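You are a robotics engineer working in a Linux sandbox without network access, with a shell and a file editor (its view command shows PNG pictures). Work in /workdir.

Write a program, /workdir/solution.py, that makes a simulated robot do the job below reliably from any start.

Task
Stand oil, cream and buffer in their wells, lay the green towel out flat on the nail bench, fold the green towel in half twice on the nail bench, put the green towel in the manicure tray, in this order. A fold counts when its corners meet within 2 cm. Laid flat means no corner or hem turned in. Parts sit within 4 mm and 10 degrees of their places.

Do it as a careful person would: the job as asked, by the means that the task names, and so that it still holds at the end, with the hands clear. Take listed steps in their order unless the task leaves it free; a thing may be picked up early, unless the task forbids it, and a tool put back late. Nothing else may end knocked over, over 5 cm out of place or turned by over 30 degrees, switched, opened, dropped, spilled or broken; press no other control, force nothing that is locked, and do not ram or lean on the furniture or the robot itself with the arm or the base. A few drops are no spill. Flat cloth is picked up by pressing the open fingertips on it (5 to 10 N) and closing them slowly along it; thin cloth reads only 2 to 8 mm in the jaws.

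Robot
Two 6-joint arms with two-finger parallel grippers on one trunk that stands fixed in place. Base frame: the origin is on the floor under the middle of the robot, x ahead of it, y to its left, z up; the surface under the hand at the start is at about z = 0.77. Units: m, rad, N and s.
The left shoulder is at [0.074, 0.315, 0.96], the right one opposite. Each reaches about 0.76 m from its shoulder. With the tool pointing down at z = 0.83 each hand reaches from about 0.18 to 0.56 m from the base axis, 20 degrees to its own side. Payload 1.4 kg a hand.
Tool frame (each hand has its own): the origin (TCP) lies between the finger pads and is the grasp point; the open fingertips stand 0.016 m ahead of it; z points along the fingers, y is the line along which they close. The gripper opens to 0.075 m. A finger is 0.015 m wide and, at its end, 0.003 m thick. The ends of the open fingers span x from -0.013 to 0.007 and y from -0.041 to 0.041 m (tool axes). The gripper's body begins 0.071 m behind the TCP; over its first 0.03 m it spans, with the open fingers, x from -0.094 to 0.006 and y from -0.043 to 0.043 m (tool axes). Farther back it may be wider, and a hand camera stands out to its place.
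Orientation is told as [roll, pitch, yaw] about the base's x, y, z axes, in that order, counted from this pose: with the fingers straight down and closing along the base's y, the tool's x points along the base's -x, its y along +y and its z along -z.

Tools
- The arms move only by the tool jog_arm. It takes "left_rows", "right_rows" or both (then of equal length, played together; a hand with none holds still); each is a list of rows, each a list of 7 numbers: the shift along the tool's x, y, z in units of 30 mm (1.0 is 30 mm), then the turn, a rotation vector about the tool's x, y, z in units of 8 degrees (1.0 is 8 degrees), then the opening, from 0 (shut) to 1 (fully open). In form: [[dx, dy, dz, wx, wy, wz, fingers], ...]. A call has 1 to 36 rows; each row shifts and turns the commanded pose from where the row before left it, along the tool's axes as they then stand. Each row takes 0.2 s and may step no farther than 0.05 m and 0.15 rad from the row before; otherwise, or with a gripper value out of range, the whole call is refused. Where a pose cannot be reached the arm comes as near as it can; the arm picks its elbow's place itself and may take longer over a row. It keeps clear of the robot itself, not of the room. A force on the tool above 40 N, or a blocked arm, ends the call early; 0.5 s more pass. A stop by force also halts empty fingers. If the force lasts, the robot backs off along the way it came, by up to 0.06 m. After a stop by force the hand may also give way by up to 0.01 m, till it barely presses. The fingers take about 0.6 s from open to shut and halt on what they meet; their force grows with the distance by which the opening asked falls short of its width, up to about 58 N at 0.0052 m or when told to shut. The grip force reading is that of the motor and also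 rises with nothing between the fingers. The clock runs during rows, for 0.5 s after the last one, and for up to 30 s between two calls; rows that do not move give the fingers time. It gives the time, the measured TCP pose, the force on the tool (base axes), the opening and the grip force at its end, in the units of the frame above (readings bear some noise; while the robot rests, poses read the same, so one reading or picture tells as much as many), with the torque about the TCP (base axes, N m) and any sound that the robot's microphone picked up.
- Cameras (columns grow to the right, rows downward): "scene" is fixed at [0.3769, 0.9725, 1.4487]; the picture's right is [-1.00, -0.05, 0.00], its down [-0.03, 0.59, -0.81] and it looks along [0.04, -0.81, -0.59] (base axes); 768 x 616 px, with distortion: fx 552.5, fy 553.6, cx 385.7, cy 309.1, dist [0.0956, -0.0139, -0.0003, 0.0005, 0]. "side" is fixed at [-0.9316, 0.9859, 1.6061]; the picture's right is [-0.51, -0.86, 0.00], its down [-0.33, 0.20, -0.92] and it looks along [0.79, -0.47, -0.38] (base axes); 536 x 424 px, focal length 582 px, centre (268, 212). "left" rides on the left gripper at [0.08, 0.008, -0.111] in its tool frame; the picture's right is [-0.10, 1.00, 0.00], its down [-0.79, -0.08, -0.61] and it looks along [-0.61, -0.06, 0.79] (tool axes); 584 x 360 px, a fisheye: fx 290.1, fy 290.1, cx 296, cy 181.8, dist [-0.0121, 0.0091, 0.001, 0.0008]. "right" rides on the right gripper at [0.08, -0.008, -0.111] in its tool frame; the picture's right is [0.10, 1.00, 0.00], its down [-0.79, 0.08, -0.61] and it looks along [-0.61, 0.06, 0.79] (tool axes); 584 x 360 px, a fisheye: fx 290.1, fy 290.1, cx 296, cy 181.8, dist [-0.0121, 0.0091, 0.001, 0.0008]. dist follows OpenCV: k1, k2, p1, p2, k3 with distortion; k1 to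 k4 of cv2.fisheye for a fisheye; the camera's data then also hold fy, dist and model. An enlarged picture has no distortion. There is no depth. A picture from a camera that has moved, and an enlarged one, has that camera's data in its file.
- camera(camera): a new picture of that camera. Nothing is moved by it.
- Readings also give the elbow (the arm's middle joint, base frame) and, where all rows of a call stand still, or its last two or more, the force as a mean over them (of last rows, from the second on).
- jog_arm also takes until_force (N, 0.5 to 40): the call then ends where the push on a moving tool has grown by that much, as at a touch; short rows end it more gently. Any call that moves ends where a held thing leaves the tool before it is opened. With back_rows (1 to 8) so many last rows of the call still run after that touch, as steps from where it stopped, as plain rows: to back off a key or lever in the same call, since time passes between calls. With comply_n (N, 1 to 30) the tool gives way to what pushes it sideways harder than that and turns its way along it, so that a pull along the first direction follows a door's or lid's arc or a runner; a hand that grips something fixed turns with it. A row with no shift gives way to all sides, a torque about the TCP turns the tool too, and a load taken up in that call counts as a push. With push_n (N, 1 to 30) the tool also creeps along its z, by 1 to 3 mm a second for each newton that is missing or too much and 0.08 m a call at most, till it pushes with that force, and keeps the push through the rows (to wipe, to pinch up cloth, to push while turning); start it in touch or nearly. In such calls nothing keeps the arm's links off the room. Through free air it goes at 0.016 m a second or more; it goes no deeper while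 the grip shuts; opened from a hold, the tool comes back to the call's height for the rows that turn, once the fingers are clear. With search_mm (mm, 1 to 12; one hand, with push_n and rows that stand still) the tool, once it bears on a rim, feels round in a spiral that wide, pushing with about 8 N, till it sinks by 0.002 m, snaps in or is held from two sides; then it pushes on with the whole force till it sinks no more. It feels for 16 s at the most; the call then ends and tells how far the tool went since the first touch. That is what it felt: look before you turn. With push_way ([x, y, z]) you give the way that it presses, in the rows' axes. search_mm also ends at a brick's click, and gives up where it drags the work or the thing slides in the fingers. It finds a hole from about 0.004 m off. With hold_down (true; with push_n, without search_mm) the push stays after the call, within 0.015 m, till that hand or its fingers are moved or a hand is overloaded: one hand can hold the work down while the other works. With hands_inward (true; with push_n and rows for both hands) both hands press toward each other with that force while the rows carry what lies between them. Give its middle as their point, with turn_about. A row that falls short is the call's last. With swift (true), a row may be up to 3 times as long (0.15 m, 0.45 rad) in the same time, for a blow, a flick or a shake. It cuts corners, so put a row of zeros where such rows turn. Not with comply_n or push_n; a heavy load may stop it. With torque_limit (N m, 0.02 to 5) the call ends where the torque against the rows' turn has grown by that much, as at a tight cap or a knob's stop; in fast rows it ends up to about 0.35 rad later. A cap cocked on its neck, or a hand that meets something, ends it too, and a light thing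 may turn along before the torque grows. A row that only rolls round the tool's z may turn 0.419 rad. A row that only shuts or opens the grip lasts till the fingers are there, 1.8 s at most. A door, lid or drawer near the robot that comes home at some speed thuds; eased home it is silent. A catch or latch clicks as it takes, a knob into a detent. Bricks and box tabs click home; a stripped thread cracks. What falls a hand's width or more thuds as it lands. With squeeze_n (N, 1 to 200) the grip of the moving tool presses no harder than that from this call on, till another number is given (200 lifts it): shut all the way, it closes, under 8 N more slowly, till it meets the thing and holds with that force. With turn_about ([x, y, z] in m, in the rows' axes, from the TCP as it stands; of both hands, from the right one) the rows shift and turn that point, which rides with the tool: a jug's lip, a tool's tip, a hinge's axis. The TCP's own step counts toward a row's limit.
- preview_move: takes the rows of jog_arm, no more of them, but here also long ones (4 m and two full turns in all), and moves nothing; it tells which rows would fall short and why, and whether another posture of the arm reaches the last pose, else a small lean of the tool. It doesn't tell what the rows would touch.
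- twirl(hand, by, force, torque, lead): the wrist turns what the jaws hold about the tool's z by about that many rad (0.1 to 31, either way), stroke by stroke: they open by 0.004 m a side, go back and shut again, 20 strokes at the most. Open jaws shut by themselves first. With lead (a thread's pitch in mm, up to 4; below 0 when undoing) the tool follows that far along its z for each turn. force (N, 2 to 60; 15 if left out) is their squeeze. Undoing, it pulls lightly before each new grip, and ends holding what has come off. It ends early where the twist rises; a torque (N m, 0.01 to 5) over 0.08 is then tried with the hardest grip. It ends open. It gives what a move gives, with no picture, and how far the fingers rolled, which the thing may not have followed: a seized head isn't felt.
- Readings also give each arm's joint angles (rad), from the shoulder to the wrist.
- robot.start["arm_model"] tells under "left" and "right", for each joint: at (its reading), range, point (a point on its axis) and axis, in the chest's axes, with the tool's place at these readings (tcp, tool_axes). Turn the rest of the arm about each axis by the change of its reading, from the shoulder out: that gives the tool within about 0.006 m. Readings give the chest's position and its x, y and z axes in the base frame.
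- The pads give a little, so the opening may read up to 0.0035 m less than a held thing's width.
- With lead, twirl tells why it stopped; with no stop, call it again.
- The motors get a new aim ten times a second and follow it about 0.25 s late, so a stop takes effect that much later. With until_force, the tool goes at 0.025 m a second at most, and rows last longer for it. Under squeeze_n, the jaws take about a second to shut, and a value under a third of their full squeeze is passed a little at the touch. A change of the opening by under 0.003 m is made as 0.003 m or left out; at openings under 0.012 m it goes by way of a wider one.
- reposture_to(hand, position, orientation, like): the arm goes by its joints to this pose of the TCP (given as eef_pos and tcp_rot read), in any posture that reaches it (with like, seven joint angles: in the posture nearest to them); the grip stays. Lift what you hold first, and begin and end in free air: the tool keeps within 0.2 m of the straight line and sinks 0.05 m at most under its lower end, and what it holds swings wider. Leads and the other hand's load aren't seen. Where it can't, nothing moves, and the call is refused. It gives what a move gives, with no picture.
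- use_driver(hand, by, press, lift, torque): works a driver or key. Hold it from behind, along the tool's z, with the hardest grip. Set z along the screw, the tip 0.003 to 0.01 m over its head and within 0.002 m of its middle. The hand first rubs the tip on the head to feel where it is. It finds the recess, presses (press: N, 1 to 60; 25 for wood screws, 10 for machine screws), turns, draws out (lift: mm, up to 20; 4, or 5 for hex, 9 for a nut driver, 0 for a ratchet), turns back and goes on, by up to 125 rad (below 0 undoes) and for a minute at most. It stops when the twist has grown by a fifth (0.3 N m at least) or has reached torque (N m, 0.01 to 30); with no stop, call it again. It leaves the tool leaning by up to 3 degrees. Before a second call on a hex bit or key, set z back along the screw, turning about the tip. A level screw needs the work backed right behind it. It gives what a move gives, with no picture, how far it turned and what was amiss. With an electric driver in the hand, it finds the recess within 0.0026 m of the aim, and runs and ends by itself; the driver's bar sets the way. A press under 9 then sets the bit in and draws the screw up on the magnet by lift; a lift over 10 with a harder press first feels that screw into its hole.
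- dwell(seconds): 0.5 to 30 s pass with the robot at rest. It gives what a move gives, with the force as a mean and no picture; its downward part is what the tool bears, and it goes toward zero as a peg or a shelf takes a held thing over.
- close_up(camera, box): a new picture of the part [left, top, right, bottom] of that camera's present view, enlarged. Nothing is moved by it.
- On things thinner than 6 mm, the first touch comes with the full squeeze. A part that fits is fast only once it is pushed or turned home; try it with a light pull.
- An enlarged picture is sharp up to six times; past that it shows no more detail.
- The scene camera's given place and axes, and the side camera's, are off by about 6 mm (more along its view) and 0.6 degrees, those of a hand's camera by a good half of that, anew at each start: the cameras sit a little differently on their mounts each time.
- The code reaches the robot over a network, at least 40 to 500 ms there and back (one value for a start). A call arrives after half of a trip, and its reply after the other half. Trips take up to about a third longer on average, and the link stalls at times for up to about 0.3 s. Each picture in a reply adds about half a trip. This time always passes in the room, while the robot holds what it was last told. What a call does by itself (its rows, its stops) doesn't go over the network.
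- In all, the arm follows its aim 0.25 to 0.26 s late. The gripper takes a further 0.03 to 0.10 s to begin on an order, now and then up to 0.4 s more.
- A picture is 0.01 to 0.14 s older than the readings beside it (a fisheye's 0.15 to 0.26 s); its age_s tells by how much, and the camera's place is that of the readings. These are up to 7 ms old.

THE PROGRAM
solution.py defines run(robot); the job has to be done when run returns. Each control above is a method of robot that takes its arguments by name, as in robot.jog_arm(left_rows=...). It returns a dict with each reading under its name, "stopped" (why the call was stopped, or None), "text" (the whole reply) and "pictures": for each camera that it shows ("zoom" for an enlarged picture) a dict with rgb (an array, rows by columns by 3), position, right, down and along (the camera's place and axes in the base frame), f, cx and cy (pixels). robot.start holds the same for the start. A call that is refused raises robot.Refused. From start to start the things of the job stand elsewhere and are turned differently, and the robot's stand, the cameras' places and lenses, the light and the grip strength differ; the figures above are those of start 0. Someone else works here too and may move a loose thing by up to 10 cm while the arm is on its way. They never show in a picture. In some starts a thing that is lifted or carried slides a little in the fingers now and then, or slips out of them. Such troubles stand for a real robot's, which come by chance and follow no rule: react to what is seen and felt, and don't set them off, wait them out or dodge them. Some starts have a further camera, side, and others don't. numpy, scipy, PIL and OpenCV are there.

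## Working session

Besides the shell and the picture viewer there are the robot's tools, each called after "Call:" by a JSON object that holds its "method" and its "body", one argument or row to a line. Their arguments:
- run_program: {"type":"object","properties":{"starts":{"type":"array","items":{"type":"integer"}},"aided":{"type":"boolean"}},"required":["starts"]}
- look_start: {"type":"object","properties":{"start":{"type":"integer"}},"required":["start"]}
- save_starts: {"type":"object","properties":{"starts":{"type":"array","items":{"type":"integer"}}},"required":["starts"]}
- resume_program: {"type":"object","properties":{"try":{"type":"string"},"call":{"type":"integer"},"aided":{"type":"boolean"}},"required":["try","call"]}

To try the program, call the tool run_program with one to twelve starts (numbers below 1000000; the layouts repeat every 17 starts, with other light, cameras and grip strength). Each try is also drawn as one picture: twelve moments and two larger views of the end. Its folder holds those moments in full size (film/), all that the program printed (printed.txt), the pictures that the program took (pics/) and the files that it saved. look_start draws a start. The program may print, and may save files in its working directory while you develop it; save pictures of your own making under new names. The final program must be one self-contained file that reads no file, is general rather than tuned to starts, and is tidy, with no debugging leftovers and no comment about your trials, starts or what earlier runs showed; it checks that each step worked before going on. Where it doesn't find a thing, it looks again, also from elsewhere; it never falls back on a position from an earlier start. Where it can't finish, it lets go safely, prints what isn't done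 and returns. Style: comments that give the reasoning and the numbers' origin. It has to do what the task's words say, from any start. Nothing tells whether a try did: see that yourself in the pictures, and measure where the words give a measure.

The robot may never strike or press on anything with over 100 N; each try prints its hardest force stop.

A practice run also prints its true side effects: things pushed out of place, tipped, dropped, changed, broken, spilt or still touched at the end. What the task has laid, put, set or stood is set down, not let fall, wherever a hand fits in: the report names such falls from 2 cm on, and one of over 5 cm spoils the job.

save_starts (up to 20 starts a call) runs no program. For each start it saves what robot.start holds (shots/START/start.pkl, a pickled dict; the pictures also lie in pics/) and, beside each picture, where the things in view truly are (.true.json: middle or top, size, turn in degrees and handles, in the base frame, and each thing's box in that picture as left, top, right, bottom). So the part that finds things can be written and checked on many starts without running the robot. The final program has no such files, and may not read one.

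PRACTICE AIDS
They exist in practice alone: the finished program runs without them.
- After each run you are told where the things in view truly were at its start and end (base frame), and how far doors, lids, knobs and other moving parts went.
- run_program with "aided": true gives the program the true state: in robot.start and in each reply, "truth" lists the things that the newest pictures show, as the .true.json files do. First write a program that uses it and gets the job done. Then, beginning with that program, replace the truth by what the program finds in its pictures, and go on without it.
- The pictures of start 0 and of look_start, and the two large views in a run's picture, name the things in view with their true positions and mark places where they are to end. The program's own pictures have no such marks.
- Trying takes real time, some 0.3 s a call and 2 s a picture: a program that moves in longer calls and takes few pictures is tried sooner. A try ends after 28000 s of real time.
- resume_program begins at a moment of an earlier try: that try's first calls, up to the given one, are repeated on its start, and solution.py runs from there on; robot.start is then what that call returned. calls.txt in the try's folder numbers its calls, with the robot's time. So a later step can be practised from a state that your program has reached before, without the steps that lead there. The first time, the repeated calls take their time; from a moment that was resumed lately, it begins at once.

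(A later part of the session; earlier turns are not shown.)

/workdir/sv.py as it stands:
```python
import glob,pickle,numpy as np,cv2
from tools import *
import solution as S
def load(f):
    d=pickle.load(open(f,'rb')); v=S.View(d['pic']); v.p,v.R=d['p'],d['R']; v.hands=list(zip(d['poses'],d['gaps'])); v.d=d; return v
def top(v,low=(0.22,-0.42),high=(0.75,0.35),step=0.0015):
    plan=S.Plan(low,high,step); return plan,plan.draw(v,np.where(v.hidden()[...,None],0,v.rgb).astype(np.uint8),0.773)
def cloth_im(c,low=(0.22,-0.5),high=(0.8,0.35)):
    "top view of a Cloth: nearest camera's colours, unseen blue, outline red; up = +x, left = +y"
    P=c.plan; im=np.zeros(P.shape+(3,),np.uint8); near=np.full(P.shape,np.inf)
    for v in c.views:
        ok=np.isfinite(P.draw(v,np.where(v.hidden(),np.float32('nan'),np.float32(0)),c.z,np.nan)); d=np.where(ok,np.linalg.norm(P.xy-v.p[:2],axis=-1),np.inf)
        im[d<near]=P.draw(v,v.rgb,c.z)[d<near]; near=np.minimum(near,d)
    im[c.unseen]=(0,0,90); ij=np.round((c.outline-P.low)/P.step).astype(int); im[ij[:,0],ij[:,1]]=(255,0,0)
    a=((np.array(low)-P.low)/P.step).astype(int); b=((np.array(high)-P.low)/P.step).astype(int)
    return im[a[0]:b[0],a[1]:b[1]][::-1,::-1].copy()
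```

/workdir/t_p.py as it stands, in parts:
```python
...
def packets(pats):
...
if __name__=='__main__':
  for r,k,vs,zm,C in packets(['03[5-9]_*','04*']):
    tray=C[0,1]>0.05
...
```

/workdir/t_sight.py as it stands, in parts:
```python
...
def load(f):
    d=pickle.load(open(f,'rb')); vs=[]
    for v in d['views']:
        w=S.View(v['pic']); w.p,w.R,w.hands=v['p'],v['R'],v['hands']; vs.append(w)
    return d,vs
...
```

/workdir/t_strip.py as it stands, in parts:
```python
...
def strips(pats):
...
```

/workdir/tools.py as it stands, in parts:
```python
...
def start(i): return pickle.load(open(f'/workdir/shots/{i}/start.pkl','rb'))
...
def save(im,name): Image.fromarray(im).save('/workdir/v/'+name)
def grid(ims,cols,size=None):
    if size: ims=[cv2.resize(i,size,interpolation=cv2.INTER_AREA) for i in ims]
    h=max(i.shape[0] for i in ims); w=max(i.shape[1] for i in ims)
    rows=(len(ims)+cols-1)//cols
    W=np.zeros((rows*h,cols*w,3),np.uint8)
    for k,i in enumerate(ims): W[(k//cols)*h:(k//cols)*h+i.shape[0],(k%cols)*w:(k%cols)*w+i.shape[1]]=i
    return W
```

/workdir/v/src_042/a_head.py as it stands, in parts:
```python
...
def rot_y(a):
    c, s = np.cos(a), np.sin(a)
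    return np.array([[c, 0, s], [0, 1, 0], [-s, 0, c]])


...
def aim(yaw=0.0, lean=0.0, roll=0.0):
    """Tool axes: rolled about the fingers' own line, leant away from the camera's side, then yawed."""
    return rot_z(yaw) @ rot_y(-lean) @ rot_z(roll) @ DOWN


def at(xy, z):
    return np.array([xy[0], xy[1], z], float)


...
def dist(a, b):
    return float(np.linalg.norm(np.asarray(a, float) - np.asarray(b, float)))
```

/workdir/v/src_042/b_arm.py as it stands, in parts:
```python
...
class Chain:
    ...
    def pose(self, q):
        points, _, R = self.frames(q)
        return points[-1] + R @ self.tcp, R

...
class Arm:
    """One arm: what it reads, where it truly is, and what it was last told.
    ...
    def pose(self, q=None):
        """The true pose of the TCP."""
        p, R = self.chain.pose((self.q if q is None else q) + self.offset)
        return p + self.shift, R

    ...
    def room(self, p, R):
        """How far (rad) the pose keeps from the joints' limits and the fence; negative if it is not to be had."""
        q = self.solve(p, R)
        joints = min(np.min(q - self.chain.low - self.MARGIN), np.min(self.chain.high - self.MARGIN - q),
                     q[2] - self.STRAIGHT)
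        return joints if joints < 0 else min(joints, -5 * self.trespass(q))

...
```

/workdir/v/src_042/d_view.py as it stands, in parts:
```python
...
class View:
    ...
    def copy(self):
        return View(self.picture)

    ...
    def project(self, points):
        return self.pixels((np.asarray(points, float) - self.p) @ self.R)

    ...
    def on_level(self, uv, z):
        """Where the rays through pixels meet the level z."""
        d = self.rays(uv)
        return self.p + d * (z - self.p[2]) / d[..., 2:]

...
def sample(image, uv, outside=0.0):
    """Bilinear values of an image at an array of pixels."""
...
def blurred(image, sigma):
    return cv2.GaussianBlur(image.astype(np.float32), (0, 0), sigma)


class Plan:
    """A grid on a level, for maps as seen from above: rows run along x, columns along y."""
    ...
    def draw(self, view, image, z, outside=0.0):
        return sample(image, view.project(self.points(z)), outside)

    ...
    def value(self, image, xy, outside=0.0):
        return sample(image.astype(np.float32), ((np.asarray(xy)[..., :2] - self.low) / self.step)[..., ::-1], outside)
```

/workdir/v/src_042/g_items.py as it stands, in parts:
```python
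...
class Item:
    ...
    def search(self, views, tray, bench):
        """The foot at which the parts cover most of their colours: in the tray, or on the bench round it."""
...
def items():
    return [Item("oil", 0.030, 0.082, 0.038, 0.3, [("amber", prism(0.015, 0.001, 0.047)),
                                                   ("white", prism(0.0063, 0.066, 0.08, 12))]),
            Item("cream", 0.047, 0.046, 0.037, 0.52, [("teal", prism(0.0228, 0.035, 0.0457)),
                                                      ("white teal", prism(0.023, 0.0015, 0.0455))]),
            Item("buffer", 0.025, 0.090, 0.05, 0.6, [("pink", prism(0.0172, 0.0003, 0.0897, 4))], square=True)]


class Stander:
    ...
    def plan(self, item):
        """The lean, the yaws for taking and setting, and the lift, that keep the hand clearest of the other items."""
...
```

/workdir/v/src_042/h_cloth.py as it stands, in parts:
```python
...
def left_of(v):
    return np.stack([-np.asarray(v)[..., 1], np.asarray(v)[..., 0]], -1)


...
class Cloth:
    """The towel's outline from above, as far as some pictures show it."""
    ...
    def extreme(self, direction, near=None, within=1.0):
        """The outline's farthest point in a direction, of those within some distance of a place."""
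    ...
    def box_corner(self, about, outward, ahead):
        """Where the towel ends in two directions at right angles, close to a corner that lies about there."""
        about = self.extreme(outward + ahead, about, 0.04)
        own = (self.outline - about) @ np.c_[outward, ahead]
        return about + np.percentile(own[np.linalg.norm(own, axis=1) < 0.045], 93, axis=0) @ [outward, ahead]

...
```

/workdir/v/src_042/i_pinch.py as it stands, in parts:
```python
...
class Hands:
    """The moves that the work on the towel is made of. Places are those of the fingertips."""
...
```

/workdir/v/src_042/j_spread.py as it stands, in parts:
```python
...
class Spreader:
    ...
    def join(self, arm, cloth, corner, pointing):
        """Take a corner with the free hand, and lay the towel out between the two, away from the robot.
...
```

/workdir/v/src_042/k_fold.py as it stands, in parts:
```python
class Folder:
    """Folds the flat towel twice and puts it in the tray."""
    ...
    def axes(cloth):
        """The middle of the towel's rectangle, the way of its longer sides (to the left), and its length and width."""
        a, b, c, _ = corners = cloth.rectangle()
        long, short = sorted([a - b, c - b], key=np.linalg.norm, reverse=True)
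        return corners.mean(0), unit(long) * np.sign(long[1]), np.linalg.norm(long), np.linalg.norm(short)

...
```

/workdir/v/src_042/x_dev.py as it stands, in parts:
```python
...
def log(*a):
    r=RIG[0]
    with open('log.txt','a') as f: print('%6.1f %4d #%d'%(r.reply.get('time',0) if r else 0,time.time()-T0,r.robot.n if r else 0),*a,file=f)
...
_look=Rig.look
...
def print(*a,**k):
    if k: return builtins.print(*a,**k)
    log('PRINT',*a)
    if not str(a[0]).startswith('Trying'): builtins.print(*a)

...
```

View /workdir/v/a.png

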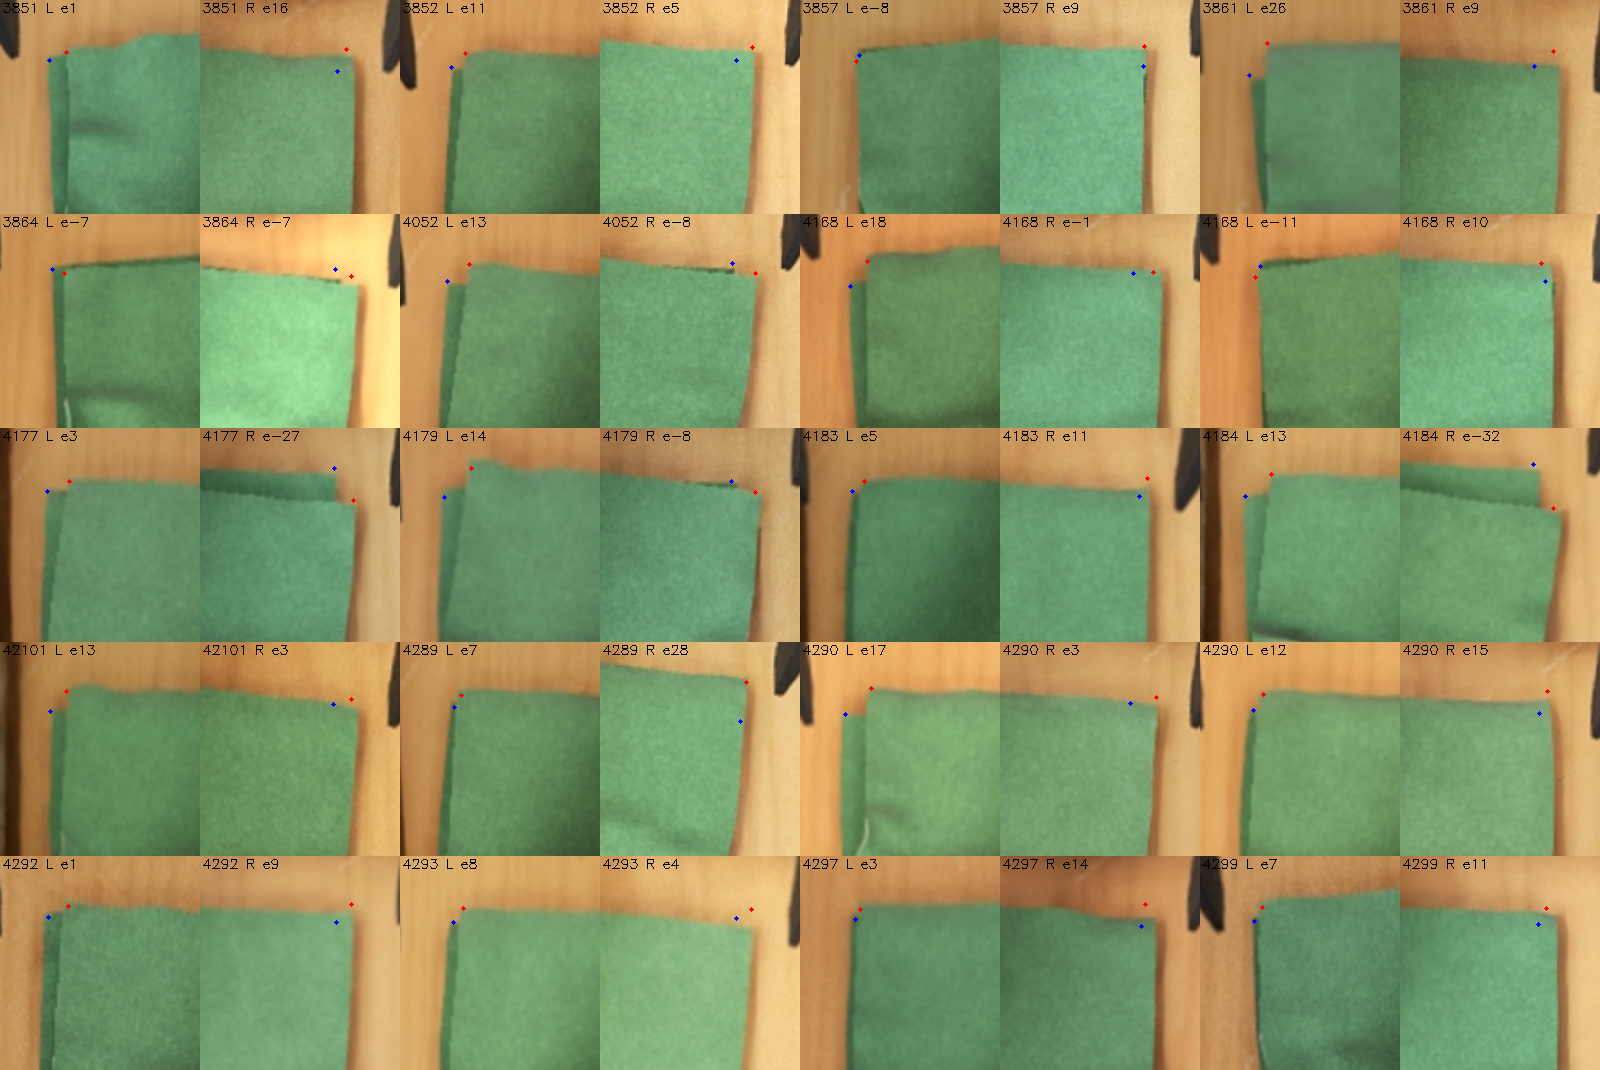

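```bash
cd /workdir; grep -n "def zoom" -A8 src/x_dev.py; cat > t_z.py <<'E'
from t_p import *
ims=[]; seen=set()
for r,k,vs,zm,C in packets(['03[5-9]_*','04*']):
    if C[0,1]>0.05 or r in seen: continue
    seen.add(r)
    c=S.Cloth(vs,S.BENCH_Z+0.014); mid,along,L,W=S.Folder.axes(c); m=C[:,:2].mean(0)
    for v in (vs[1],zm):
        if v is None: continue
        P=S.Plan(m-[0.09,0.03],m+[0.03,0.09],0.0005); im=P.draw(v,v.rgb,0.79).copy()
        for n,i in enumerate(np.argsort(C[:,2])):
            q=(v.on_level(v.project(C[i]),0.79)[:2]-P.low)/P.step; cv2.circle(im,(int(q[1]),int(q[0])),2,[(0,0,255),(0,255,255),(255,255,0),(255,0,0)][n],-1)
        im=im[::-1,::-1].copy()[:238,:238]; cv2.putText(im,r[1:3]+r[9:]+(' z' if v is zm else ''),(2,12),0,0.45,(0,0,0),1); ims.append(im)
    print(r,np.round((vs[1].p-S.at(m,0.79))*1000))
save(grid(ims,7),'a.png')
E
python3 t_z.py
```

```text
124:def zoom(rig,arm,xy):
125-    TAG.append('zoom'); rig.look(arm,[at(xy+[a,b],CLOTH_Z+0.01) for a in (-0.09,0.03) for b in (-0.06,0.06)])
126-import builtins
127-def print(*a,**k):
128-    if k: return builtins.print(*a,**k)
129-    log('PRINT',*a)
130-    if not str(a[0]).startswith('Trying'): builtins.print(*a)
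131-
132-STEPWISE=False
037_start17 [-162.  102.  287.]
037_start20 [-177.   99.  282.]
037_start31 [-168.   98.  282.]
037_start32 [-169.   99.  279.]
038_start51 [-176.   89.  280.]
038_start52 [-165.   92.  285.]
038_start57 [-169.   97.  279.]
038_start61 [-181.   93.  283.]
038_start64 [-171.  102.  277.]
039_start52 [-169.   85.  284.]
040_start52 [-163.   95.  286.]
041_start68 [-173.  101.  284.]
041_start83 [-178.  100.  284.]
042_start89 [-155.  105.  282.]
042_start92 [-173.  102.  280.]
042_start93 [-178.  104.  283.]
042_start97 [-183.  101.  288.]
042_start99 [-176.  101.  283.]
```

View /workdir/v/a.png

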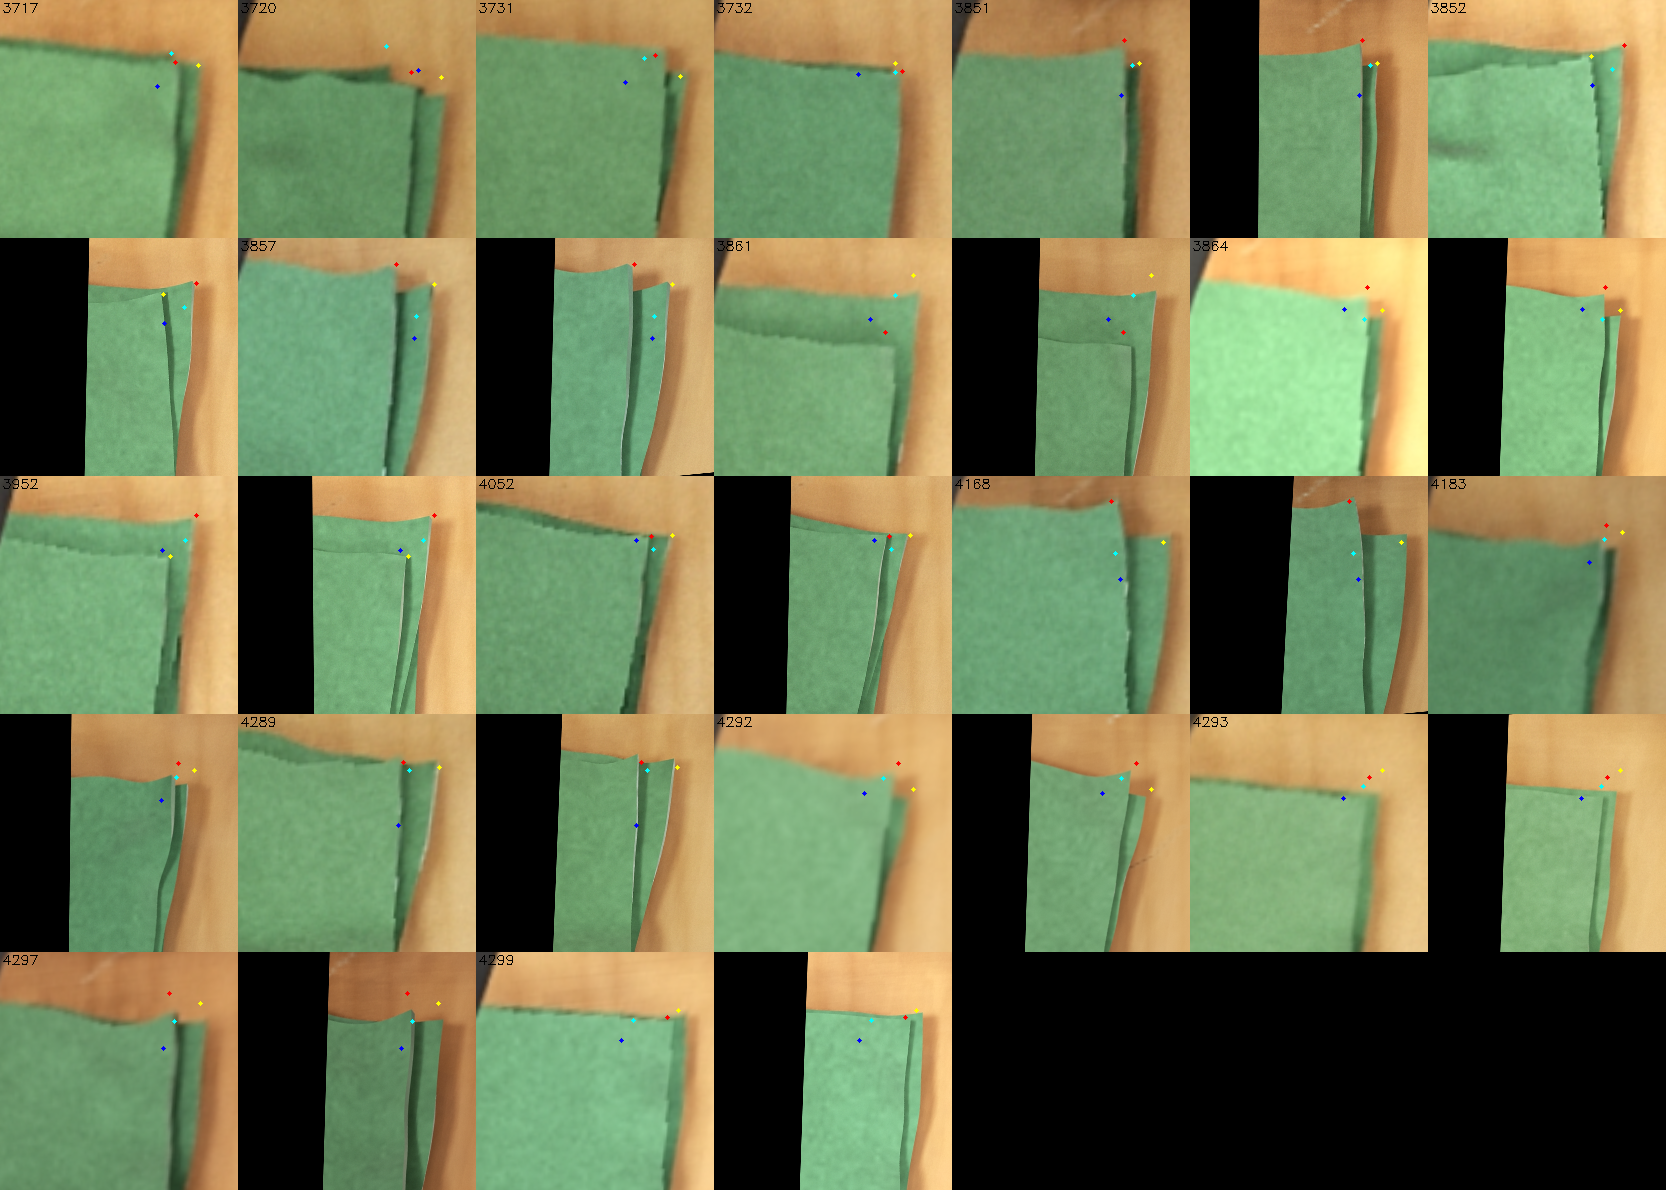

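```bash
cd /workdir; cat > t_h.py <<'E'
from t_p import *
from t_strip import strips
def setback(c,view,outward,ahead,lo=0.012,hi=0.04,w=4):
    corner=c.box_corner(c.extreme(outward+ahead),outward,ahead)
    steps=np.arange(-0.04,0.004,0.0005)
    xy=corner+steps[:,None]*outward-np.arange(lo,hi,0.002)[:,None,None]*ahead
    shade=S.sample(np.log(S.blurred(view.rgb,0.7).sum(-1)+30),view.project(np.dstack([xy,np.full(xy.shape[:2],c.z)])))
    inside=c.plan.value(c.inside,xy)
    drop=(shade[:,:-w]-shade[:,w:])*(inside[:,w:]>0.001)
    k=drop.argmax(1); best=drop.max(1); end=np.array([steps[i>0.0007].max() if (i>0.0007).any() else -0.04 for i in inside])
    pos=np.where(best>0.03,steps[k+w//2],end)
    return -np.median(pos),np.median(best),np.median(end-pos)
seen=set()
for r,k,vs,zm,C in packets(['03[5-9]_*','04*']):
    if C[0,1]>0.05 or r in seen: continue
    seen.add(r)
    c=S.Cloth(vs,S.BENCH_Z+0.014); mid,along,L,W=S.Folder.axes(c); out=-along; ah=-S.left_of(along)
    P=(C[:,:2]@np.c_[out,ah])*1000; o=np.argsort(C[:,2]); b=o[0]; order=[b,3-b,(3-b)^1,b^1]; P=P[order]
    g=[l for l in open('runs/'+r+'/log.txt') if ' goal [' in l]
    goal=np.array([float(x) for x in re.search(r'goal \[(.*?)\]',g[-1]).group(1).split()])/1000 if g else None
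    corner=c.box_corner(c.extreme(out+ah),out,ah)
    f=lambda t:' '.join('%5.1f'%x for x in (t[0]*1e3,t[1]*100,t[2]*1e3))
    print(r,'gap %4.0f %4.0f'%tuple(P[2]-P[3]),'|',f(setback(c,vs[1],out,ah)),'|',f(setback(c,zm,out,ah)) if zm else ' '*17,'|| across',f(setback(c,vs[1],ah,out,0.02,0.05)),'|',f(setback(c,zm,ah,out,0.02,0.05,2)) if zm else ' '*17,'|| o %3.0f %3.0f s+o %3.0f'%(*(P[2]-P[1]),P[2,0]-P[0,0]),'diff',np.round((corner-goal)@np.c_[out,ah]*1000) if g else '')
for r,k,vs,C,C0,fs in strips(['038_*','04[0-2]_*']):
    c=S.Cloth(vs,S.CLOTH_Z+0.003); mid,along,L,W=S.Folder.axes(c); ah=-S.left_of(along); ss=[]
    for side in (1,-1):
        idx=np.argsort(C0[:,1]*side)[2:]; b,t=idx[np.argsort(C0[idx,0])]; ss.append(-(C[t,:2]-C[b,:2])@along*1e3)
    print(r,k,'s',np.round(ss),f(setback(c,vs[0],along,ah,0.02,0.05)))
E
python3 t_h.py
```

```text
037_start17 gap   16    8 |  10.0  31.1  10.5 |                   || across   4.0  14.1   4.5 |                   || o  12 -10 s+o  17 diff [ 17. -10.]
037_start20 gap  -15    1 |  14.5  28.5  14.5 |                   || across   6.5  18.9   5.5 |                   || o  10 -21 s+o  -8 diff [ 26. -11.]
037_start31 gap   14   -9 |   8.0  34.8   8.0 |                   || across  -0.0   2.3   0.0 |                   || o  17 -13 s+o  24 diff [22. -5.]
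037_start32 gap   -3    6 |   1.7   4.1   1.3 |                   || across   3.0  12.0   2.5 |                   || o  -4  -2 s+o  15 diff [ 15. -10.]
038_start51 gap   11   -4 |   7.0  45.6   6.0 |   8.2  73.7   7.0 || across   2.5   2.6   0.0 |  28.5   3.7  25.5 || o  -1  -8 s+o   4 diff [2. 3.]
038_start52 gap   15    7 |  13.0  32.9  12.8 |  13.7  55.5  13.8 || across  10.5  15.3   6.0 |   9.0  10.5   4.5 || o   1   5 s+o   9 diff [ 9. -2.]
038_start57 gap   20   -5 |  16.5  55.0  17.0 |  18.0  65.6  18.0 || across   3.0   2.9   0.0 |  14.5   3.8  12.0 || o   3   6 s+o   1 diff [16.  4.]
038_start61 gap   12   29 |   9.5   5.0   9.0 |  13.2  20.5  12.8 || across  26.5  15.5  24.0 |  26.0  14.5  23.5 || o   4   1 s+o  15 diff [10. -5.]
038_start64 gap    9  -10 |   6.5  33.5   6.3 |   7.2  66.0   7.3 || across   0.5   1.7   0.0 |   1.0   2.6   0.0 || o   5  -1 s+o  15 diff [12.  2.]
039_start52 gap   11   20 |  13.0  24.9  12.0 |  13.0  48.1  12.0 || across  17.5  10.6  16.5 |  17.0  11.1  16.0 || o   1   4 s+o  11 diff [ 1. -1.]
040_start52 gap   11    4 |   8.7  37.8   8.3 |   9.0  63.1   8.5 || across   4.0  18.8   3.5 |   3.5   9.3   3.5 || o   5   1 s+o  14 diff [ 8. -6.]
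041_start68 gap   30  -13 |  23.0  28.3  23.3 |  24.0  53.6  24.0 || across   3.0   5.8   1.5 |  20.0   4.0  11.0 || o  22   2 s+o  18 diff [24. 10.]
041_start83 gap   10    2 |   4.5  39.9   4.5 |   6.0  66.6   6.0 || across   1.5   2.6   0.0 |  22.0   3.9  21.0 || o   3  -8 s+o   9 diff [12. -7.]
042_start89 gap   19    5 |  15.0  31.1  15.3 |  15.2  70.4  15.5 || across   6.0  13.6   3.5 |   6.5  12.2   3.0 || o  10  -5 s+o  10 diff [23. -8.]
042_start92 gap   12   -5 |   8.2  17.1   8.3 |   9.0  40.2   9.3 || across   2.5   1.6   0.0 |   2.5   2.7   0.0 || o  14  -9 s+o  21 diff [18. -5.]
042_start93 gap    8    8 |   8.5  12.3   8.0 |   9.0  31.4   8.5 || across   3.5   9.1   2.5 |   2.5  10.0   1.5 || o   7   4 s+o  15 diff [17. -2.]
042_start97 gap   18    3 |  12.5  37.0  12.5 |  13.5  69.3  13.5 || across   5.5   3.5   1.5 |  13.5   3.8  10.5 || o   7  -0 s+o  11 diff [18.  1.]
042_start99 gap    8    7 |   7.2  14.4   7.3 |   8.5  40.4   8.5 || across   1.5   7.4   2.0 |   0.5   6.0   1.0 || o  19  -1 s+o  25 diff [25. -5.]
038_start51 61 s [13.  6.]  14.5  15.8  14.0
038_start52 58 s [ 9. 10.]   6.5  16.9   7.0
038_start57 72 s [-1. -1.]   1.5   2.6   0.0
038_start61 71 s [12. 13.]   8.5  15.3   7.5
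038_start64 72 s [ 9. 11.]   8.0  17.2   6.0
040_start52 6 s [15. 16.]  11.5  16.0  11.5
041_start68 61 s [12. 14.]  10.0  17.9  10.5
041_start68 98 s [-2. -4.]   3.0   3.1   1.5
041_start77 90 s [16. 14.]  11.5  10.3  11.5
041_start79 79 s [19. 17.]  14.0   9.9  14.0
041_start83 80 s [9. 5.]   4.0  15.6   4.5
041_start84 95 s [18. 16.]  14.5  12.5  15.0
042_start101 84 s [11. 12.]   9.5  11.6   9.5
042_start89 99 s [4. 1.]   3.5  18.5   3.5
042_start90 72 s [18. 18.]  15.5  10.6  15.5
042_start90 107 s [6. 4.]   5.0  14.6   5.0
042_start92 84 s [15.  8.]  10.5  18.3  11.0
042_start93 57 s [ 7. 10.]   6.5  14.6   7.0
042_start97 63 s [4. 2.]   3.5  12.3   3.5
042_start99 97 s [6. 5.]   2.0  19.5   2.5
```

```bash
cd /workdir; ls v | grep src; grep -n "0.023\|SKEW =" v/src_0*/k_fold.py | cut -c1-200; cat > t_t.py <<'E'
from t_p import *
first={}
for r,k,vs,zm,C in packets(['04[0-2]*']):
    tray=C[0,1]>0.05
    c=S.Cloth(vs,S.BENCH_Z+0.014+0.006*tray); mid,along,L,W=S.Folder.axes(c); m=C[:,:2].mean(0)-mid
    out=along*np.sign(along@m); ah=S.left_of(out)*np.sign(S.left_of(out)@m)
    if not tray: b=np.argmin(C[:,2]); first[r]=[b,3-b,(3-b)^1,b^1]
    if r not in first: continue
    P=(C[:,:2]@np.c_[out,ah])[first[r]]*1000; P-=P[1]
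    print(r,'tray' if tray else 'bench',np.round(P).astype(int).tolist(),'max %.1f'%max(S.dist(a,b) for a in P for b in P),np.round(C[first[r],2]*1000-770))
E
python3 t_t.py; cat src/b_arm.py | sed -n 60,225p
```

```text
src_0045
src_036
src_037
src_038
src_039
src_040
src_041
src_042
v/src_0045/k_fold.py:7:    SKEW = 0.3
v/src_036/k_fold.py:9:    SKEW = 0.3
v/src_037/k_fold.py:9:    SKEW = 0.3
v/src_038/k_fold.py:9:    SKEW = 0.22
v/src_039/k_fold.py:9:    SKEW = 0.22
v/src_040/k_fold.py:9:    SKEW = 0.22
v/src_040/k_fold.py:116:        end = lambda: goal + along * (np.dot(held, along) - 0.023) - ahead * (np.dot(held, ahead) + 0.002)
v/src_041/k_fold.py:9:    SKEW = 0.22
v/src_041/k_fold.py:116:        end = lambda: goal + along * (np.dot(held, along) - 0.023) - ahead * (np.dot(held, ahead) + 0.002)
v/src_042/k_fold.py:9:    SKEW = 0.24
v/src_042/k_fold.py:123:        end = lambda: goal + along * (np.dot(held, along) - 0.023) - ahead * (np.dot(held, ahead) + 0.002)
040_start52 bench [[-9, 6], [0, 0], [5, 1], [-6, -3]] max 14.8 [ 6. 10. 23. 25.]
040_start52 tray [[-5, 3], [0, 0], [8, 2], [-6, 2]] max 14.0 [11. 16. 28. 29.]
041_start68 bench [[4, -11], [0, 0], [22, 2], [-8, 15]] max 32.7 [ 3.  7. 14. 25.]
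041_start68 tray [[3, -9], [0, 0], [18, 3], [-5, 13]] max 24.4 [ 9. 12. 15. 20.]
041_start83 bench [[-6, -11], [0, 0], [3, -8], [-7, -10]] max 12.2 [ 3.  6. 25. 32.]
041_start83 tray [[-8, -10], [0, 0], [4, -6], [-6, -6]] max 12.8 [ 9. 14. 26. 34.]
042_start89 bench [[0, -30], [0, 0], [10, -5], [-9, -10]] max 29.6 [ 3.  3. 19. 25.]
042_start89 tray [[1, -30], [0, 0], [14, -3], [-4, -7]] max 30.0 [ 9.  9. 23. 31.]
042_start92 bench [[-7, -6], [0, 0], [14, -9], [2, -4]] max 20.9 [ 3.  8. 17. 27.]
042_start92 tray [[-3, -5], [0, 0], [15, -5], [1, -2]] max 18.0 [ 9. 15. 23. 32.]
042_start93 bench [[-9, -4], [0, 0], [7, 4], [-1, -4]] max 17.1 [ 3.  8. 16. 22.]
042_start93 tray [[-8, -4], [0, 0], [9, 5], [-6, 3]] max 19.2 [ 9. 15. 22. 27.]
042_start97 bench [[-4, -12], [0, 0], [7, 0], [-11, -3]] max 18.0 [ 3.  6. 22. 31.]
042_start97 tray [[-1, -13], [0, 0], [11, 2], [-5, 3]] max 19.2 [ 9. 13. 20. 33.]
042_start99 bench [[-6, -10], [0, 0], [19, -1], [11, -9]] max 26.2 [ 3.  4. 16. 22.]
042_start99 tray [[-5, -10], [0, 0], [21, 1], [11, -3]] max 28.6 [ 9. 12. 19. 27.]
        cos_elbow = (x * x + z * z - a * a - b * b) / (2 * a * b)
        elbow = np.arccos(max(cos_elbow, -1.0)) if cos_elbow <= 1 else 1 - cos_elbow
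        shoulder = np.arctan2(x, z) - np.arctan2(b * np.sin(elbow), a + b * np.cos(elbow))
        return np.array([turret, shoulder, elbow, wrap(pitch - shoulder - elbow),
                         np.arctan2(-N[1, 2], N[2, 2]), np.arctan2(-N[0, 1], N[0, 0])])


def hand_blocks(gap):
    """Corners (tool axes) of convex blocks round each finger, the body, the wrist and the camera.

    Sizes are the task's, with the fingers' taper and the camera's box taken from pictures.
    """
    finger = np.array([[0.007, 0, 0.016], [-0.013, 0, 0.016], [0.007, 0.004, 0.016], [-0.013, 0.004, 0.016],
                       [0, 0, -0.071], [-0.085, 0, -0.071], [-0.005, 0.03, -0.06], [-0.08, 0.03, -0.06]])
    boxes = [((0.006, -0.094), (-0.046, 0.046), (-0.071, -0.101)), ((-0.008, -0.08), (-0.036, 0.036), (-0.101, -0.2)),
             ((0.07, 0.092), (-0.018, 0.018), (-0.101, -0.123)), ((0.0, 0.07), (-0.012, 0.012), (-0.11, -0.125))]
    return ([(finger + [0, gap / 2, 0]) * [1, side, 1] for side in (-1, 1)]
            + [np.array(list(itertools.product(*box))) for box in boxes])


def hand_points(p, R, gap):
    """Points, a centimetre apart at the most, on all edges and diagonals of the hand's blocks."""
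    first, second = np.triu_indices(8, 1)
    t = np.linspace(0, 1, 11)[:, None, None]
    return p + np.vstack([(t * b[first] + (1 - t) * b[second]).reshape(-1, 3) for b in hand_blocks(gap)]) @ R.T


class Solid:
    """An upright obstacle: a rectangle of these half sides, rounded out by a radius, up to a top."""

    def __init__(self, xy, top, half=(0.0, 0.0), yaw=0.0, radius=0.0):
        self.xy, self.top, self.half, self.R, self.radius = np.array(xy[:2]), top, half, rot_z(yaw)[:2, :2], radius

    def distance(self, points):
        beside = np.maximum(abs((points[:, :2] - self.xy) @ self.R) - self.half, 0)
        return np.maximum(np.hypot(*beside.T) - self.radius, points[:, 2] - self.top).min()


def clearance(points, solids):
    return min((solid.distance(points) for solid in solids), default=1.0)


HAND = np.vstack(hand_blocks(0.075))
# The wrist's motor, from the wrist's point and in the last link's axes, as measured in pictures of the arm.
MOTOR = np.array(list(itertools.product((-0.105, 0.035), (-0.036, 0.036), (-0.04, 0.04))))


class Arm:
    """One arm: what it reads, where it truly is, and what it was last told.

    The readings differ from the truth by an offset in each joint and a shift of the whole arm, both found by
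    calibrate(). Friction makes each joint rest a little behind its command, on the side it came from.
    """

    PLAY = np.array([5, 17, 18, 14, 12, 11]) * 1e-3     # rad: measured lag of each joint behind its command
    SAG = np.array([0, 2, -5, 2, 0, 0]) * 1e-3          # rad: the part of that lag that gravity gives
    MARGIN = np.array([0.1, 0.1, 0.1, 0.05, 0.1, 0.06])  # rad kept from the joints' ends, room for the lead
    STRAIGHT = 0.25                                     # rad: a straighter elbow is too near the singularity

    def __init__(self, name, start):
        self.name = name
        self.side = 1 if name == "left" else -1
        self.chain = Chain(start["arm_model"][name], np.array(start["chest position"]))
        self.offset, self.shift = np.zeros(6), np.zeros(3)
        self.mount_turn, self.mount_shift = np.zeros(3), np.zeros(3)
        self.fence = np.array([9.0, 9.0])   # the near right corner (x, y) of the ground that the mirror takes
        self.sides = np.zeros(6)            # the side of its play on which each joint's command lies
        self.read(start)
        self.command = self.q.copy()
        self.grip = min(self.gap / 0.075, 1.0)

    def read(self, reply):
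        self.reading = (np.array(reply[self.name + "_eef_pos"]),
                        Rotation.from_euler("xyz", reply[self.name + "_tcp_rot"]).as_matrix() @ DOWN)
        self.q = self.chain.angles(reply[self.name + "_joint angles"])
        p, R = self.chain.pose(self.q)
        # The pose is read with more digits than the angles, so it refines them.
        miss = np.r_[self.reading[0] - p, 0.2 * vec_of(self.reading[1] @ R.T)]
        J = self.chain.jacobian(self.q) * np.array([1, 1, 1, 0.2, 0.2, 0.2])[:, None]
        self.q = self.q + np.linalg.solve(J.T @ J + 0.002 * np.eye(6), J.T @ miss)
        self.gap = reply[self.name + "_opening"]
        self.force = np.array(reply[self.name + "_contact_force"])

    def pose(self, q=None):
        """The true pose of the TCP."""
        p, R = self.chain.pose((self.q if q is None else q) + self.offset)
        return p + self.shift, R

    def solve(self, p, R):
        """The readings at which the TCP truly has this pose."""
        return self.chain.solve(np.asarray(p) - self.shift, R) - self.offset

    def trespass(self, q):
        """How far the hand or the wrist reaches over the fence, whose side slants so that paths can round it."""
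        points, link, R = self.chain.frames(q + self.offset)
        body = points[-1] + self.shift + np.vstack([(self.chain.tcp + HAND) @ R.T, MOTOR @ link.T])
        return np.max(body[:, 0] - self.fence[0] - 2 * np.maximum(self.fence[1] - body[:, 1], 0))

    def room(self, p, R):
        """How far (rad) the pose keeps from the joints' limits and the fence; negative if it is not to be had."""
        q = self.solve(p, R)
        joints = min(np.min(q - self.chain.low - self.MARGIN), np.min(self.chain.high - self.MARGIN - q),
                     q[2] - self.STRAIGHT)
        return joints if joints < 0 else min(joints, -5 * self.trespass(q))

    def outward(self, p):
        """The heading from the turret to a point: the yaw at which the arm reaches farthest."""
        return heading(np.asarray(p)[:2] - self.chain.base[:2])

    def least_lean(self, p, yaw, least=0.0, most=1.6):
        """The smallest lean at which the tool reaches p with this yaw, or None."""
        for lean in np.arange(least, most + 1e-6, 0.025):
            if self.room(p, aim(yaw, lean)) > 0.02:
                return lean
        return None

    def tool_at(self, tip, yaw, least=0.0):
        """Axes that bring the fingertips to a place, as upright as may be; the yaw gives way if it must."""
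        out = self.outward(tip)
        for share in (1, 0.8, 0.6, 0.4, 0.2, 0):
            for lean in np.arange(least, 1.6, 0.025):
                R = aim(out + share * wrap(yaw - out), lean)
                # Leant far over, the camera hangs lower than the fingertips.
                if self.room(tip - R @ TIP, R) > 0.02 and tip[2] + (R @ [0.092, 0, -0.117])[2] > BENCH_Z + 0.012:
                    return R
        raise Lost("a place is out of the %s arm's reach" % self.name)

    def view_of(self, xy, yaw):
        """A pose from which the hand's camera sees a place on the bench from 0.3 m above it."""
        for lean, ahead in itertools.product(np.arange(0, 1.0, 0.05), (0.36, 0.2)):
            R = aim(yaw, lean)
            # Up to 0.55 rad ahead of the fingers' own line, nothing of the hand is in the camera's way.
            p = at(xy[:2] - way(yaw) * 0.3 * np.tan(lean + ahead), BENCH_Z + 0.3) - R @ [0.08, 0, -0.111]
            if self.room(p, R) > 0.02:
                return p, R
        raise Lost("the %s hand cannot look there" % self.name)

    def yaw(self):
        return heading(self.pose()[1][:, 1]) - np.pi / 2

    def lean(self):
        return np.arccos(np.clip(-self.pose()[1][2, 2], -1, 1))

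    def tip(self):
        p, R = self.pose()
        return p + R @ TIP

    def lead(self, path):
        """Commands for a path of angles: each joint is told to run ahead by its play, the way it moves."""
        ahead = np.clip(self.command - self.q - self.SAG, -1.4 * self.PLAY, 1.4 * self.PLAY)
        before, commands = self.q, []
        for q in path:
            step = q - before
            goal = np.sign(step) * np.maximum(0.85 * self.PLAY, np.sign(step) * ahead)
            ahead = ahead + np.clip(goal - ahead, -8 * abs(step), 8 * abs(step))
            commands.append(self.limited(q + ahead + self.SAG))
            before = q
        return commands

    def limited(self, q):
        return np.clip(q, np.maximum(self.chain.low + 0.015, [-9, -9, 0.12, -9, -9, -9]), self.chain.high - 0.015)

    def row(self, q0, q1, grip):
        (p0, R0), (p1, R1) = self.chain.pose(q0), self.chain.pose(q1)
        return [*(R0.T @ (p1 - p0) / 0.03).tolist(), *(np.degrees(vec_of(R0.T @ R1)) / 8).tolist(), float(grip)]
```

```bash
cd /workdir; grep -n "end = lambda" v/src_038/k_fold.py; sed -n 1,30p src/c_rig.py; cat > t_wb2.py <<'E'
import glob,cv2,numpy as np,re
seen={}
for f in glob.glob('runs/*/pics/000_scene.png')+glob.glob('shots/*/pics/000_scene.png'):
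    n=int(re.search(r'(\d+)/pics',f).group(1)); seen.setdefault(n,f)
rows=[]
for n,f in sorted(seen.items()):
    row=[n]
    for cam in ('scene','left','right'):
        im=cv2.imread(f.replace('scene',cam))[...,::-1].astype(float)+1
        if cam!='scene': im=im[300:345,230:360]
        im=im.reshape(-1,3); row+=[np.median(im[:,0]/im[:,1]),np.median(im[:,2]/im[:,1])] if cam=='scene' else list(im.mean(0)[[0,2]]/im.mean(0)[1])
    rows.append(row)
A=np.array(rows); print(len(A)); print(np.round(np.percentile(A[:,1:],[0,3,10,50,90,97,100],axis=0),2))
z=abs(A[:,1:]-np.median(A[:,1:],0)).max(1); print(np.round(A[np.argsort(-z)[:6]],2))
E
python3 t_wb2.py; cat > t_far.py <<'E'
import pickle,numpy as np,solution as S
st=pickle.load(open('shots/10/start.pkl','rb'))
for name,side in (('right',-1),('left',1)):
  arm=S.Arm(name,st)
  for x in (0.57,0.585,0.60,0.62):
    for y in ((-0.2,-0.257,-0.3) if side<0 else (0.05,0.09,0.13)):
      out=[]
      for sk in (0.24,0):
        yaw=-side*np.pi/2+sk; best=None
        for tilt in np.arange(0,0.6,0.02):
            ls=[l for l in np.arange(0,0.75,0.05) if min(arm.room(*S.Hands.pose([x,y,0.77+h],S.rot_y(-tilt)@S.aim(yaw,l))) for h in (-0.01,0.03))>0.02]
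            if ls: best=(round(tilt,2),round(ls[0],2)); break
        out.append(best)
      print(name,x,y,[tuple(map(float,o)) if o else None for o in out])
E
python3 t_far.py; cat src/g_bench.py
```

```text
109:        end = lambda: goal + along * (np.dot(held, along) - 0.018) - ahead * (np.dot(held, ahead) + 0.002)

class Rig:
    """Both arms and the cameras, in true base coordinates."""

    ROW_TIME = 0.2

    def __init__(self, robot):
        self.robot = robot
        self.left, self.right = self.arms = [Arm(name, robot.start) for name in HANDS]
        self.scene_turn, self.scene_shift = np.zeros(3), np.zeros(3)
        self.scene_frame = View(robot.start["pictures"]["scene"])
        self.reply = robot.start

    def other(self, arm):
        return self.right if arm is self.left else self.left

    def take(self, reply):
        self.reply = reply
        for arm in self.arms:
            arm.read(reply)

    def play(self, commands, grips=None, **options):
        """Send joint commands, one per row. Returns None, or why the call ended early."""
        count = max(len(c) for c in commands.values())
        plan = {arm: [arm.command] + list(c) + [c[-1]] * (count - len(c)) for arm, c in commands.items()}
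        rows = {arm: [] for arm in plan}
        ends = []
        for k in range(count):
            # A row may be 0.05 m and 0.15 rad long; both hands' rows are split alike to stay in step.
            whole = [arm.row(qs[k], qs[k + 1], 0) for arm, qs in plan.items()]
54
[[0.99 0.79 0.92 0.75 0.76 0.84]
 [1.02 0.81 0.98 0.81 0.96 0.87]
 [1.06 0.82 1.   0.85 0.99 0.9 ]
 [1.1  0.87 1.07 0.93 1.05 0.96]
 [1.16 0.93 1.15 0.99 1.1  1.01]
 [1.2  0.94 1.18 1.05 1.13 1.04]
 [1.21 0.94 1.2  1.06 1.13 1.11]]
[[87.    1.1   0.87  1.07  0.89  0.76  1.11]
 [57.    1.1   0.87  1.2   0.75  0.99  1.02]
 [10.    1.02  0.94  0.92  1.06  0.99  0.99]
 [16.    1.07  0.91  0.96  1.06  1.04  0.98]
 [ 5.    1.09  0.87  1.15  0.8   1.02  0.96]
 [68.    1.09  0.91  1.2   0.83  0.97  1.  ]]
right 0.57 -0.2 [(0.0, 0.0), (0.0, 0.15)]
right 0.57 -0.257 [(0.0, 0.0), (0.0, 0.0)]
right 0.57 -0.3 [(0.0, 0.0), (0.0, 0.0)]
right 0.585 -0.2 [(0.06, 0.0), (0.0, 0.6)]
right 0.585 -0.257 [(0.0, 0.0), (0.02, 0.2)]
right 0.585 -0.3 [(0.0, 0.0), (0.02, 0.0)]
right 0.6 -0.2 [(0.12, 0.0), (0.06, 0.55)]
right 0.6 -0.257 [(0.06, 0.0), (0.08, 0.15)]
right 0.6 -0.3 [(0.04, 0.0), (0.08, 0.0)]
right 0.62 -0.2 [(0.2, 0.0), (0.14, 0.55)]
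right 0.62 -0.257 [(0.14, 0.0), (0.16, 0.1)]
right 0.62 -0.3 [(0.12, 0.0), (0.16, 0.0)]
left 0.57 0.05 [(0.0, 0.5), (0.0, 0.65)]
left 0.57 0.09 [(0.0, 0.4), (0.0, 0.55)]
left 0.57 0.13 [(0.0, 0.3), (0.0, 0.4)]
left 0.585 0.05 [(0.0, 0.55), (0.04, 0.7)]
left 0.585 0.09 [(0.0, 0.5), (0.02, 0.65)]
left 0.585 0.13 [(0.0, 0.4), (0.0, 0.65)]
left 0.6 0.05 [(0.0, 0.65), (0.1, 0.7)]
left 0.6 0.09 [(0.0, 0.6), (0.08, 0.65)]
left 0.6 0.13 [(0.0, 0.55), (0.06, 0.65)]
left 0.62 0.05 [(0.06, 0.7), (0.18, 0.7)]
left 0.62 0.09 [(0.02, 0.7), (0.16, 0.65)]
left 0.62 0.13 [(0.0, 0.7), (0.14, 0.65)]


class Bench:
    """The free stretch of bench to the right of the tray.

    A place on it is given as u from the front edge, v to the left of its middle and h above it.
    """

    def __init__(self, views, tray):
        plan = Plan(tray.p[:2] - [0.3, 0.9], tray.p[:2] + [0.3, 0.1], 0.002)
        xs, ys = plan.xy[:, 0, 0], plan.xy[0, :, 1]
        self.tray_side = tray_side = tray.box(0)[:, 1].min()
        beside = (ys < tray_side - 0.02) & (ys > tray_side - 0.3)
        # The bench is a warmer colour than the floor and all that stands on it. Each camera has its own cast,
        # so warmth is counted in units of what that camera sees beside the tray.
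        maps = []
        for view in views:
            r, _, b = np.moveaxis(blurred(view.rgb, 1.0), -1, 0)
            warmth = plan.draw(view, np.where(view.hidden(), np.float32("nan"), (r - b) / (r + b + 20)), BENCH_Z, np.nan)
            patch = warmth[abs(xs - tray.p[0] - 0.03) < 0.13][:, beside]
            if np.isfinite(patch).mean() > 0.1:
                maps.append(warmth / np.nanmedian(patch))
        maps = np.array(maps)
        rise = np.nansum(np.clip(maps[:, 3:] - maps[:, :-3], -0.3, 0.3)[:, :, beside], axis=(0, 2))
        self.edge = xs[np.argmax(rise * (xs[3:] < tray.p[0] - 0.1))] + 1.5 * plan.step
        # A tall thing hides bench from some cameras only, so a spot is bare if any of them sees it bare.
        bare = np.nan_to_num(maps).max(0) > 0.72
        taken = lambda near, far: bare[(xs > self.edge + near) & (xs < self.edge + far)].mean(0) < 0.4
        right = ys[taken(0.26, 0.32) & (ys < tray_side - 0.1)].max(initial=ys[0])
        self.middle = min((right + tray_side) / 2, right + 0.24)
        # The blurriest picture sets each border, about 1 cm inside the mirror's foot.
        self.mirror_end = ys[taken(0.335, 0.385) & (ys > self.middle)].min(initial=ys[-1]) - 0.02
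        # The dust extractor is 75 mm high, and its knob reaches to 0.22 m from the edge.
        self.extractor = Solid([self.edge + 0.33, right - 0.15], BENCH_Z + 0.075, (0.11, 0.153))

    def place(self, u, v, h=0.0):
        return np.array([self.edge + u, self.middle + v, BENCH_Z + h])
```

```bash
cd /workdir; cat > t_gap.py <<'E'
import glob,pickle,numpy as np,collections
G=collections.defaultdict(list)
for f in sorted(glob.glob('runs/0[34]*/g[0-9]*.pkl')):
    d=pickle.load(open(f,'rb')); G[d['name']].append((round(d['views'][0]['hands'][0][1]*1000,1),f[5:17]))
for k,v in G.items(): print(k,len(v),sorted(v)[:4],sorted(v)[-2:],np.percentile([x[0] for x in v],[10,50,90]))
from sv import *
for r in sorted(glob.glob('runs/042_*')):
    out={}
    for f in sorted(glob.glob(r+'/s00*_look.pkl')):
        d=pickle.load(open(f,'rb'))
        if d['cam'] in('left','right'): m=d['pic']['rgb'][-60:-15,230:360].reshape(-1,3).mean(0); out.setdefault(d['cam'],[]).append(m[[0,2]]/m[1])
    print(r,{k:np.round(v[:3],2).tolist() for k,v in out.items()})
E
python3 t_gap.py; cat runs/0[34]*/log.txt | grep " sight " | awk '{print $5}' | sort -n | head -12 | tr '\n' ' '; cat runs/04[12]*/log.txt | grep " plan " | sed 's/.*plan //' | awk '{print $1,$NF}' | sort | uniq -c
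```

```text
cream 39 [(44.7, '036_start44/'), (44.9, '037_start20/'), (45.0, '036_start22/'), (45.0, '036_start22/')] [(45.8, '041_start73/'), (46.0, '036_start32/')] [45.  45.6 45.8]
buffer 52 [(24.1, '037_start32/'), (24.1, '038_start52/'), (24.1, '038_start57/'), (24.1, '038_start57/')] [(24.5, '038_start51/'), (24.5, '042_start93/')] [24.1 24.2 24.4]
oil 43 [(27.2, '042_start89/'), (27.3, '042_start85/'), (27.5, '042_start89/'), (28.1, '042_start95/')] [(28.6, '041_start83/'), (28.6, '042_start88/')] [28.3 28.5 28.6]
runs/042_start101 {'left': [[1.02, 0.92], [1.06, 0.88], [1.04, 0.88]], 'right': [[1.09, 0.91], [1.11, 0.87], [1.23, 0.73]]}
runs/042_start85 {'left': [[1.04, 0.96], [1.06, 0.95], [1.04, 0.96]], 'right': [[1.13, 0.93], [1.09, 0.97], [1.14, 0.91]]}
runs/042_start87 {'left': [[1.07, 0.92], [1.13, 0.87], [1.07, 0.93]], 'right': [[0.81, 1.05], [0.81, 1.03], [0.84, 0.97]]}
runs/042_start88 {'left': [[1.02, 1.0], [1.05, 0.97], [1.05, 0.97]], 'right': [[1.0, 1.02], [1.0, 1.02], [1.04, 0.96]]}
runs/042_start89 {'left': [[1.07, 0.94], [1.11, 0.9], [1.09, 0.92]], 'right': [[1.05, 0.94], [1.08, 0.92], [1.13, 0.85]]}
runs/042_start90 {'left': [[1.11, 0.91], [1.16, 0.88], [1.11, 0.91]], 'right': [[1.13, 0.92], [1.13, 0.93], [1.22, 0.81]]}
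runs/042_start92 {'left': [[1.07, 0.93], [1.14, 0.87], [1.06, 0.94]], 'right': [[1.09, 0.92], [1.08, 0.93], [1.21, 0.74]]}
runs/042_start93 {'left': [[1.1, 0.9], [1.11, 0.89], [1.07, 0.92]], 'right': [[1.14, 0.88], [1.12, 0.9], [1.15, 0.85]]}
runs/042_start94 {'left': [[1.01, 0.97], [1.06, 0.92], [1.02, 0.95]], 'right': [[1.08, 0.93], [1.07, 0.93], [1.18, 0.76]]}
runs/042_start95 {'left': [[1.03, 0.96], [1.05, 0.96], [1.04, 0.96]], 'right': [[1.11, 0.91], [1.08, 0.93], [1.15, 0.85]]}
runs/042_start97 {'left': [[1.06, 0.96], [1.11, 0.92], [1.06, 0.96]], 'right': [[1.2, 0.91], [1.19, 0.92], [1.17, 0.93]]}
runs/042_start99 {'left': [[1.06, 1.0], [1.1, 0.95], [1.05, 0.99]], 'right': [[1.19, 0.86], [1.1, 0.91], [1.12, 0.9]]}
0.1 0.14 0.16 0.18 0.19 0.19 0.2 0.2 0.2 0.2 0.21 0.21      16 buffer 36.0
      3 cream 36.0
      2 cream 66.0
     11 cream 86.0
      5 oil 36.0
      6 oil 51.0
      7 oil 66.0
      3 oil 86.0
```

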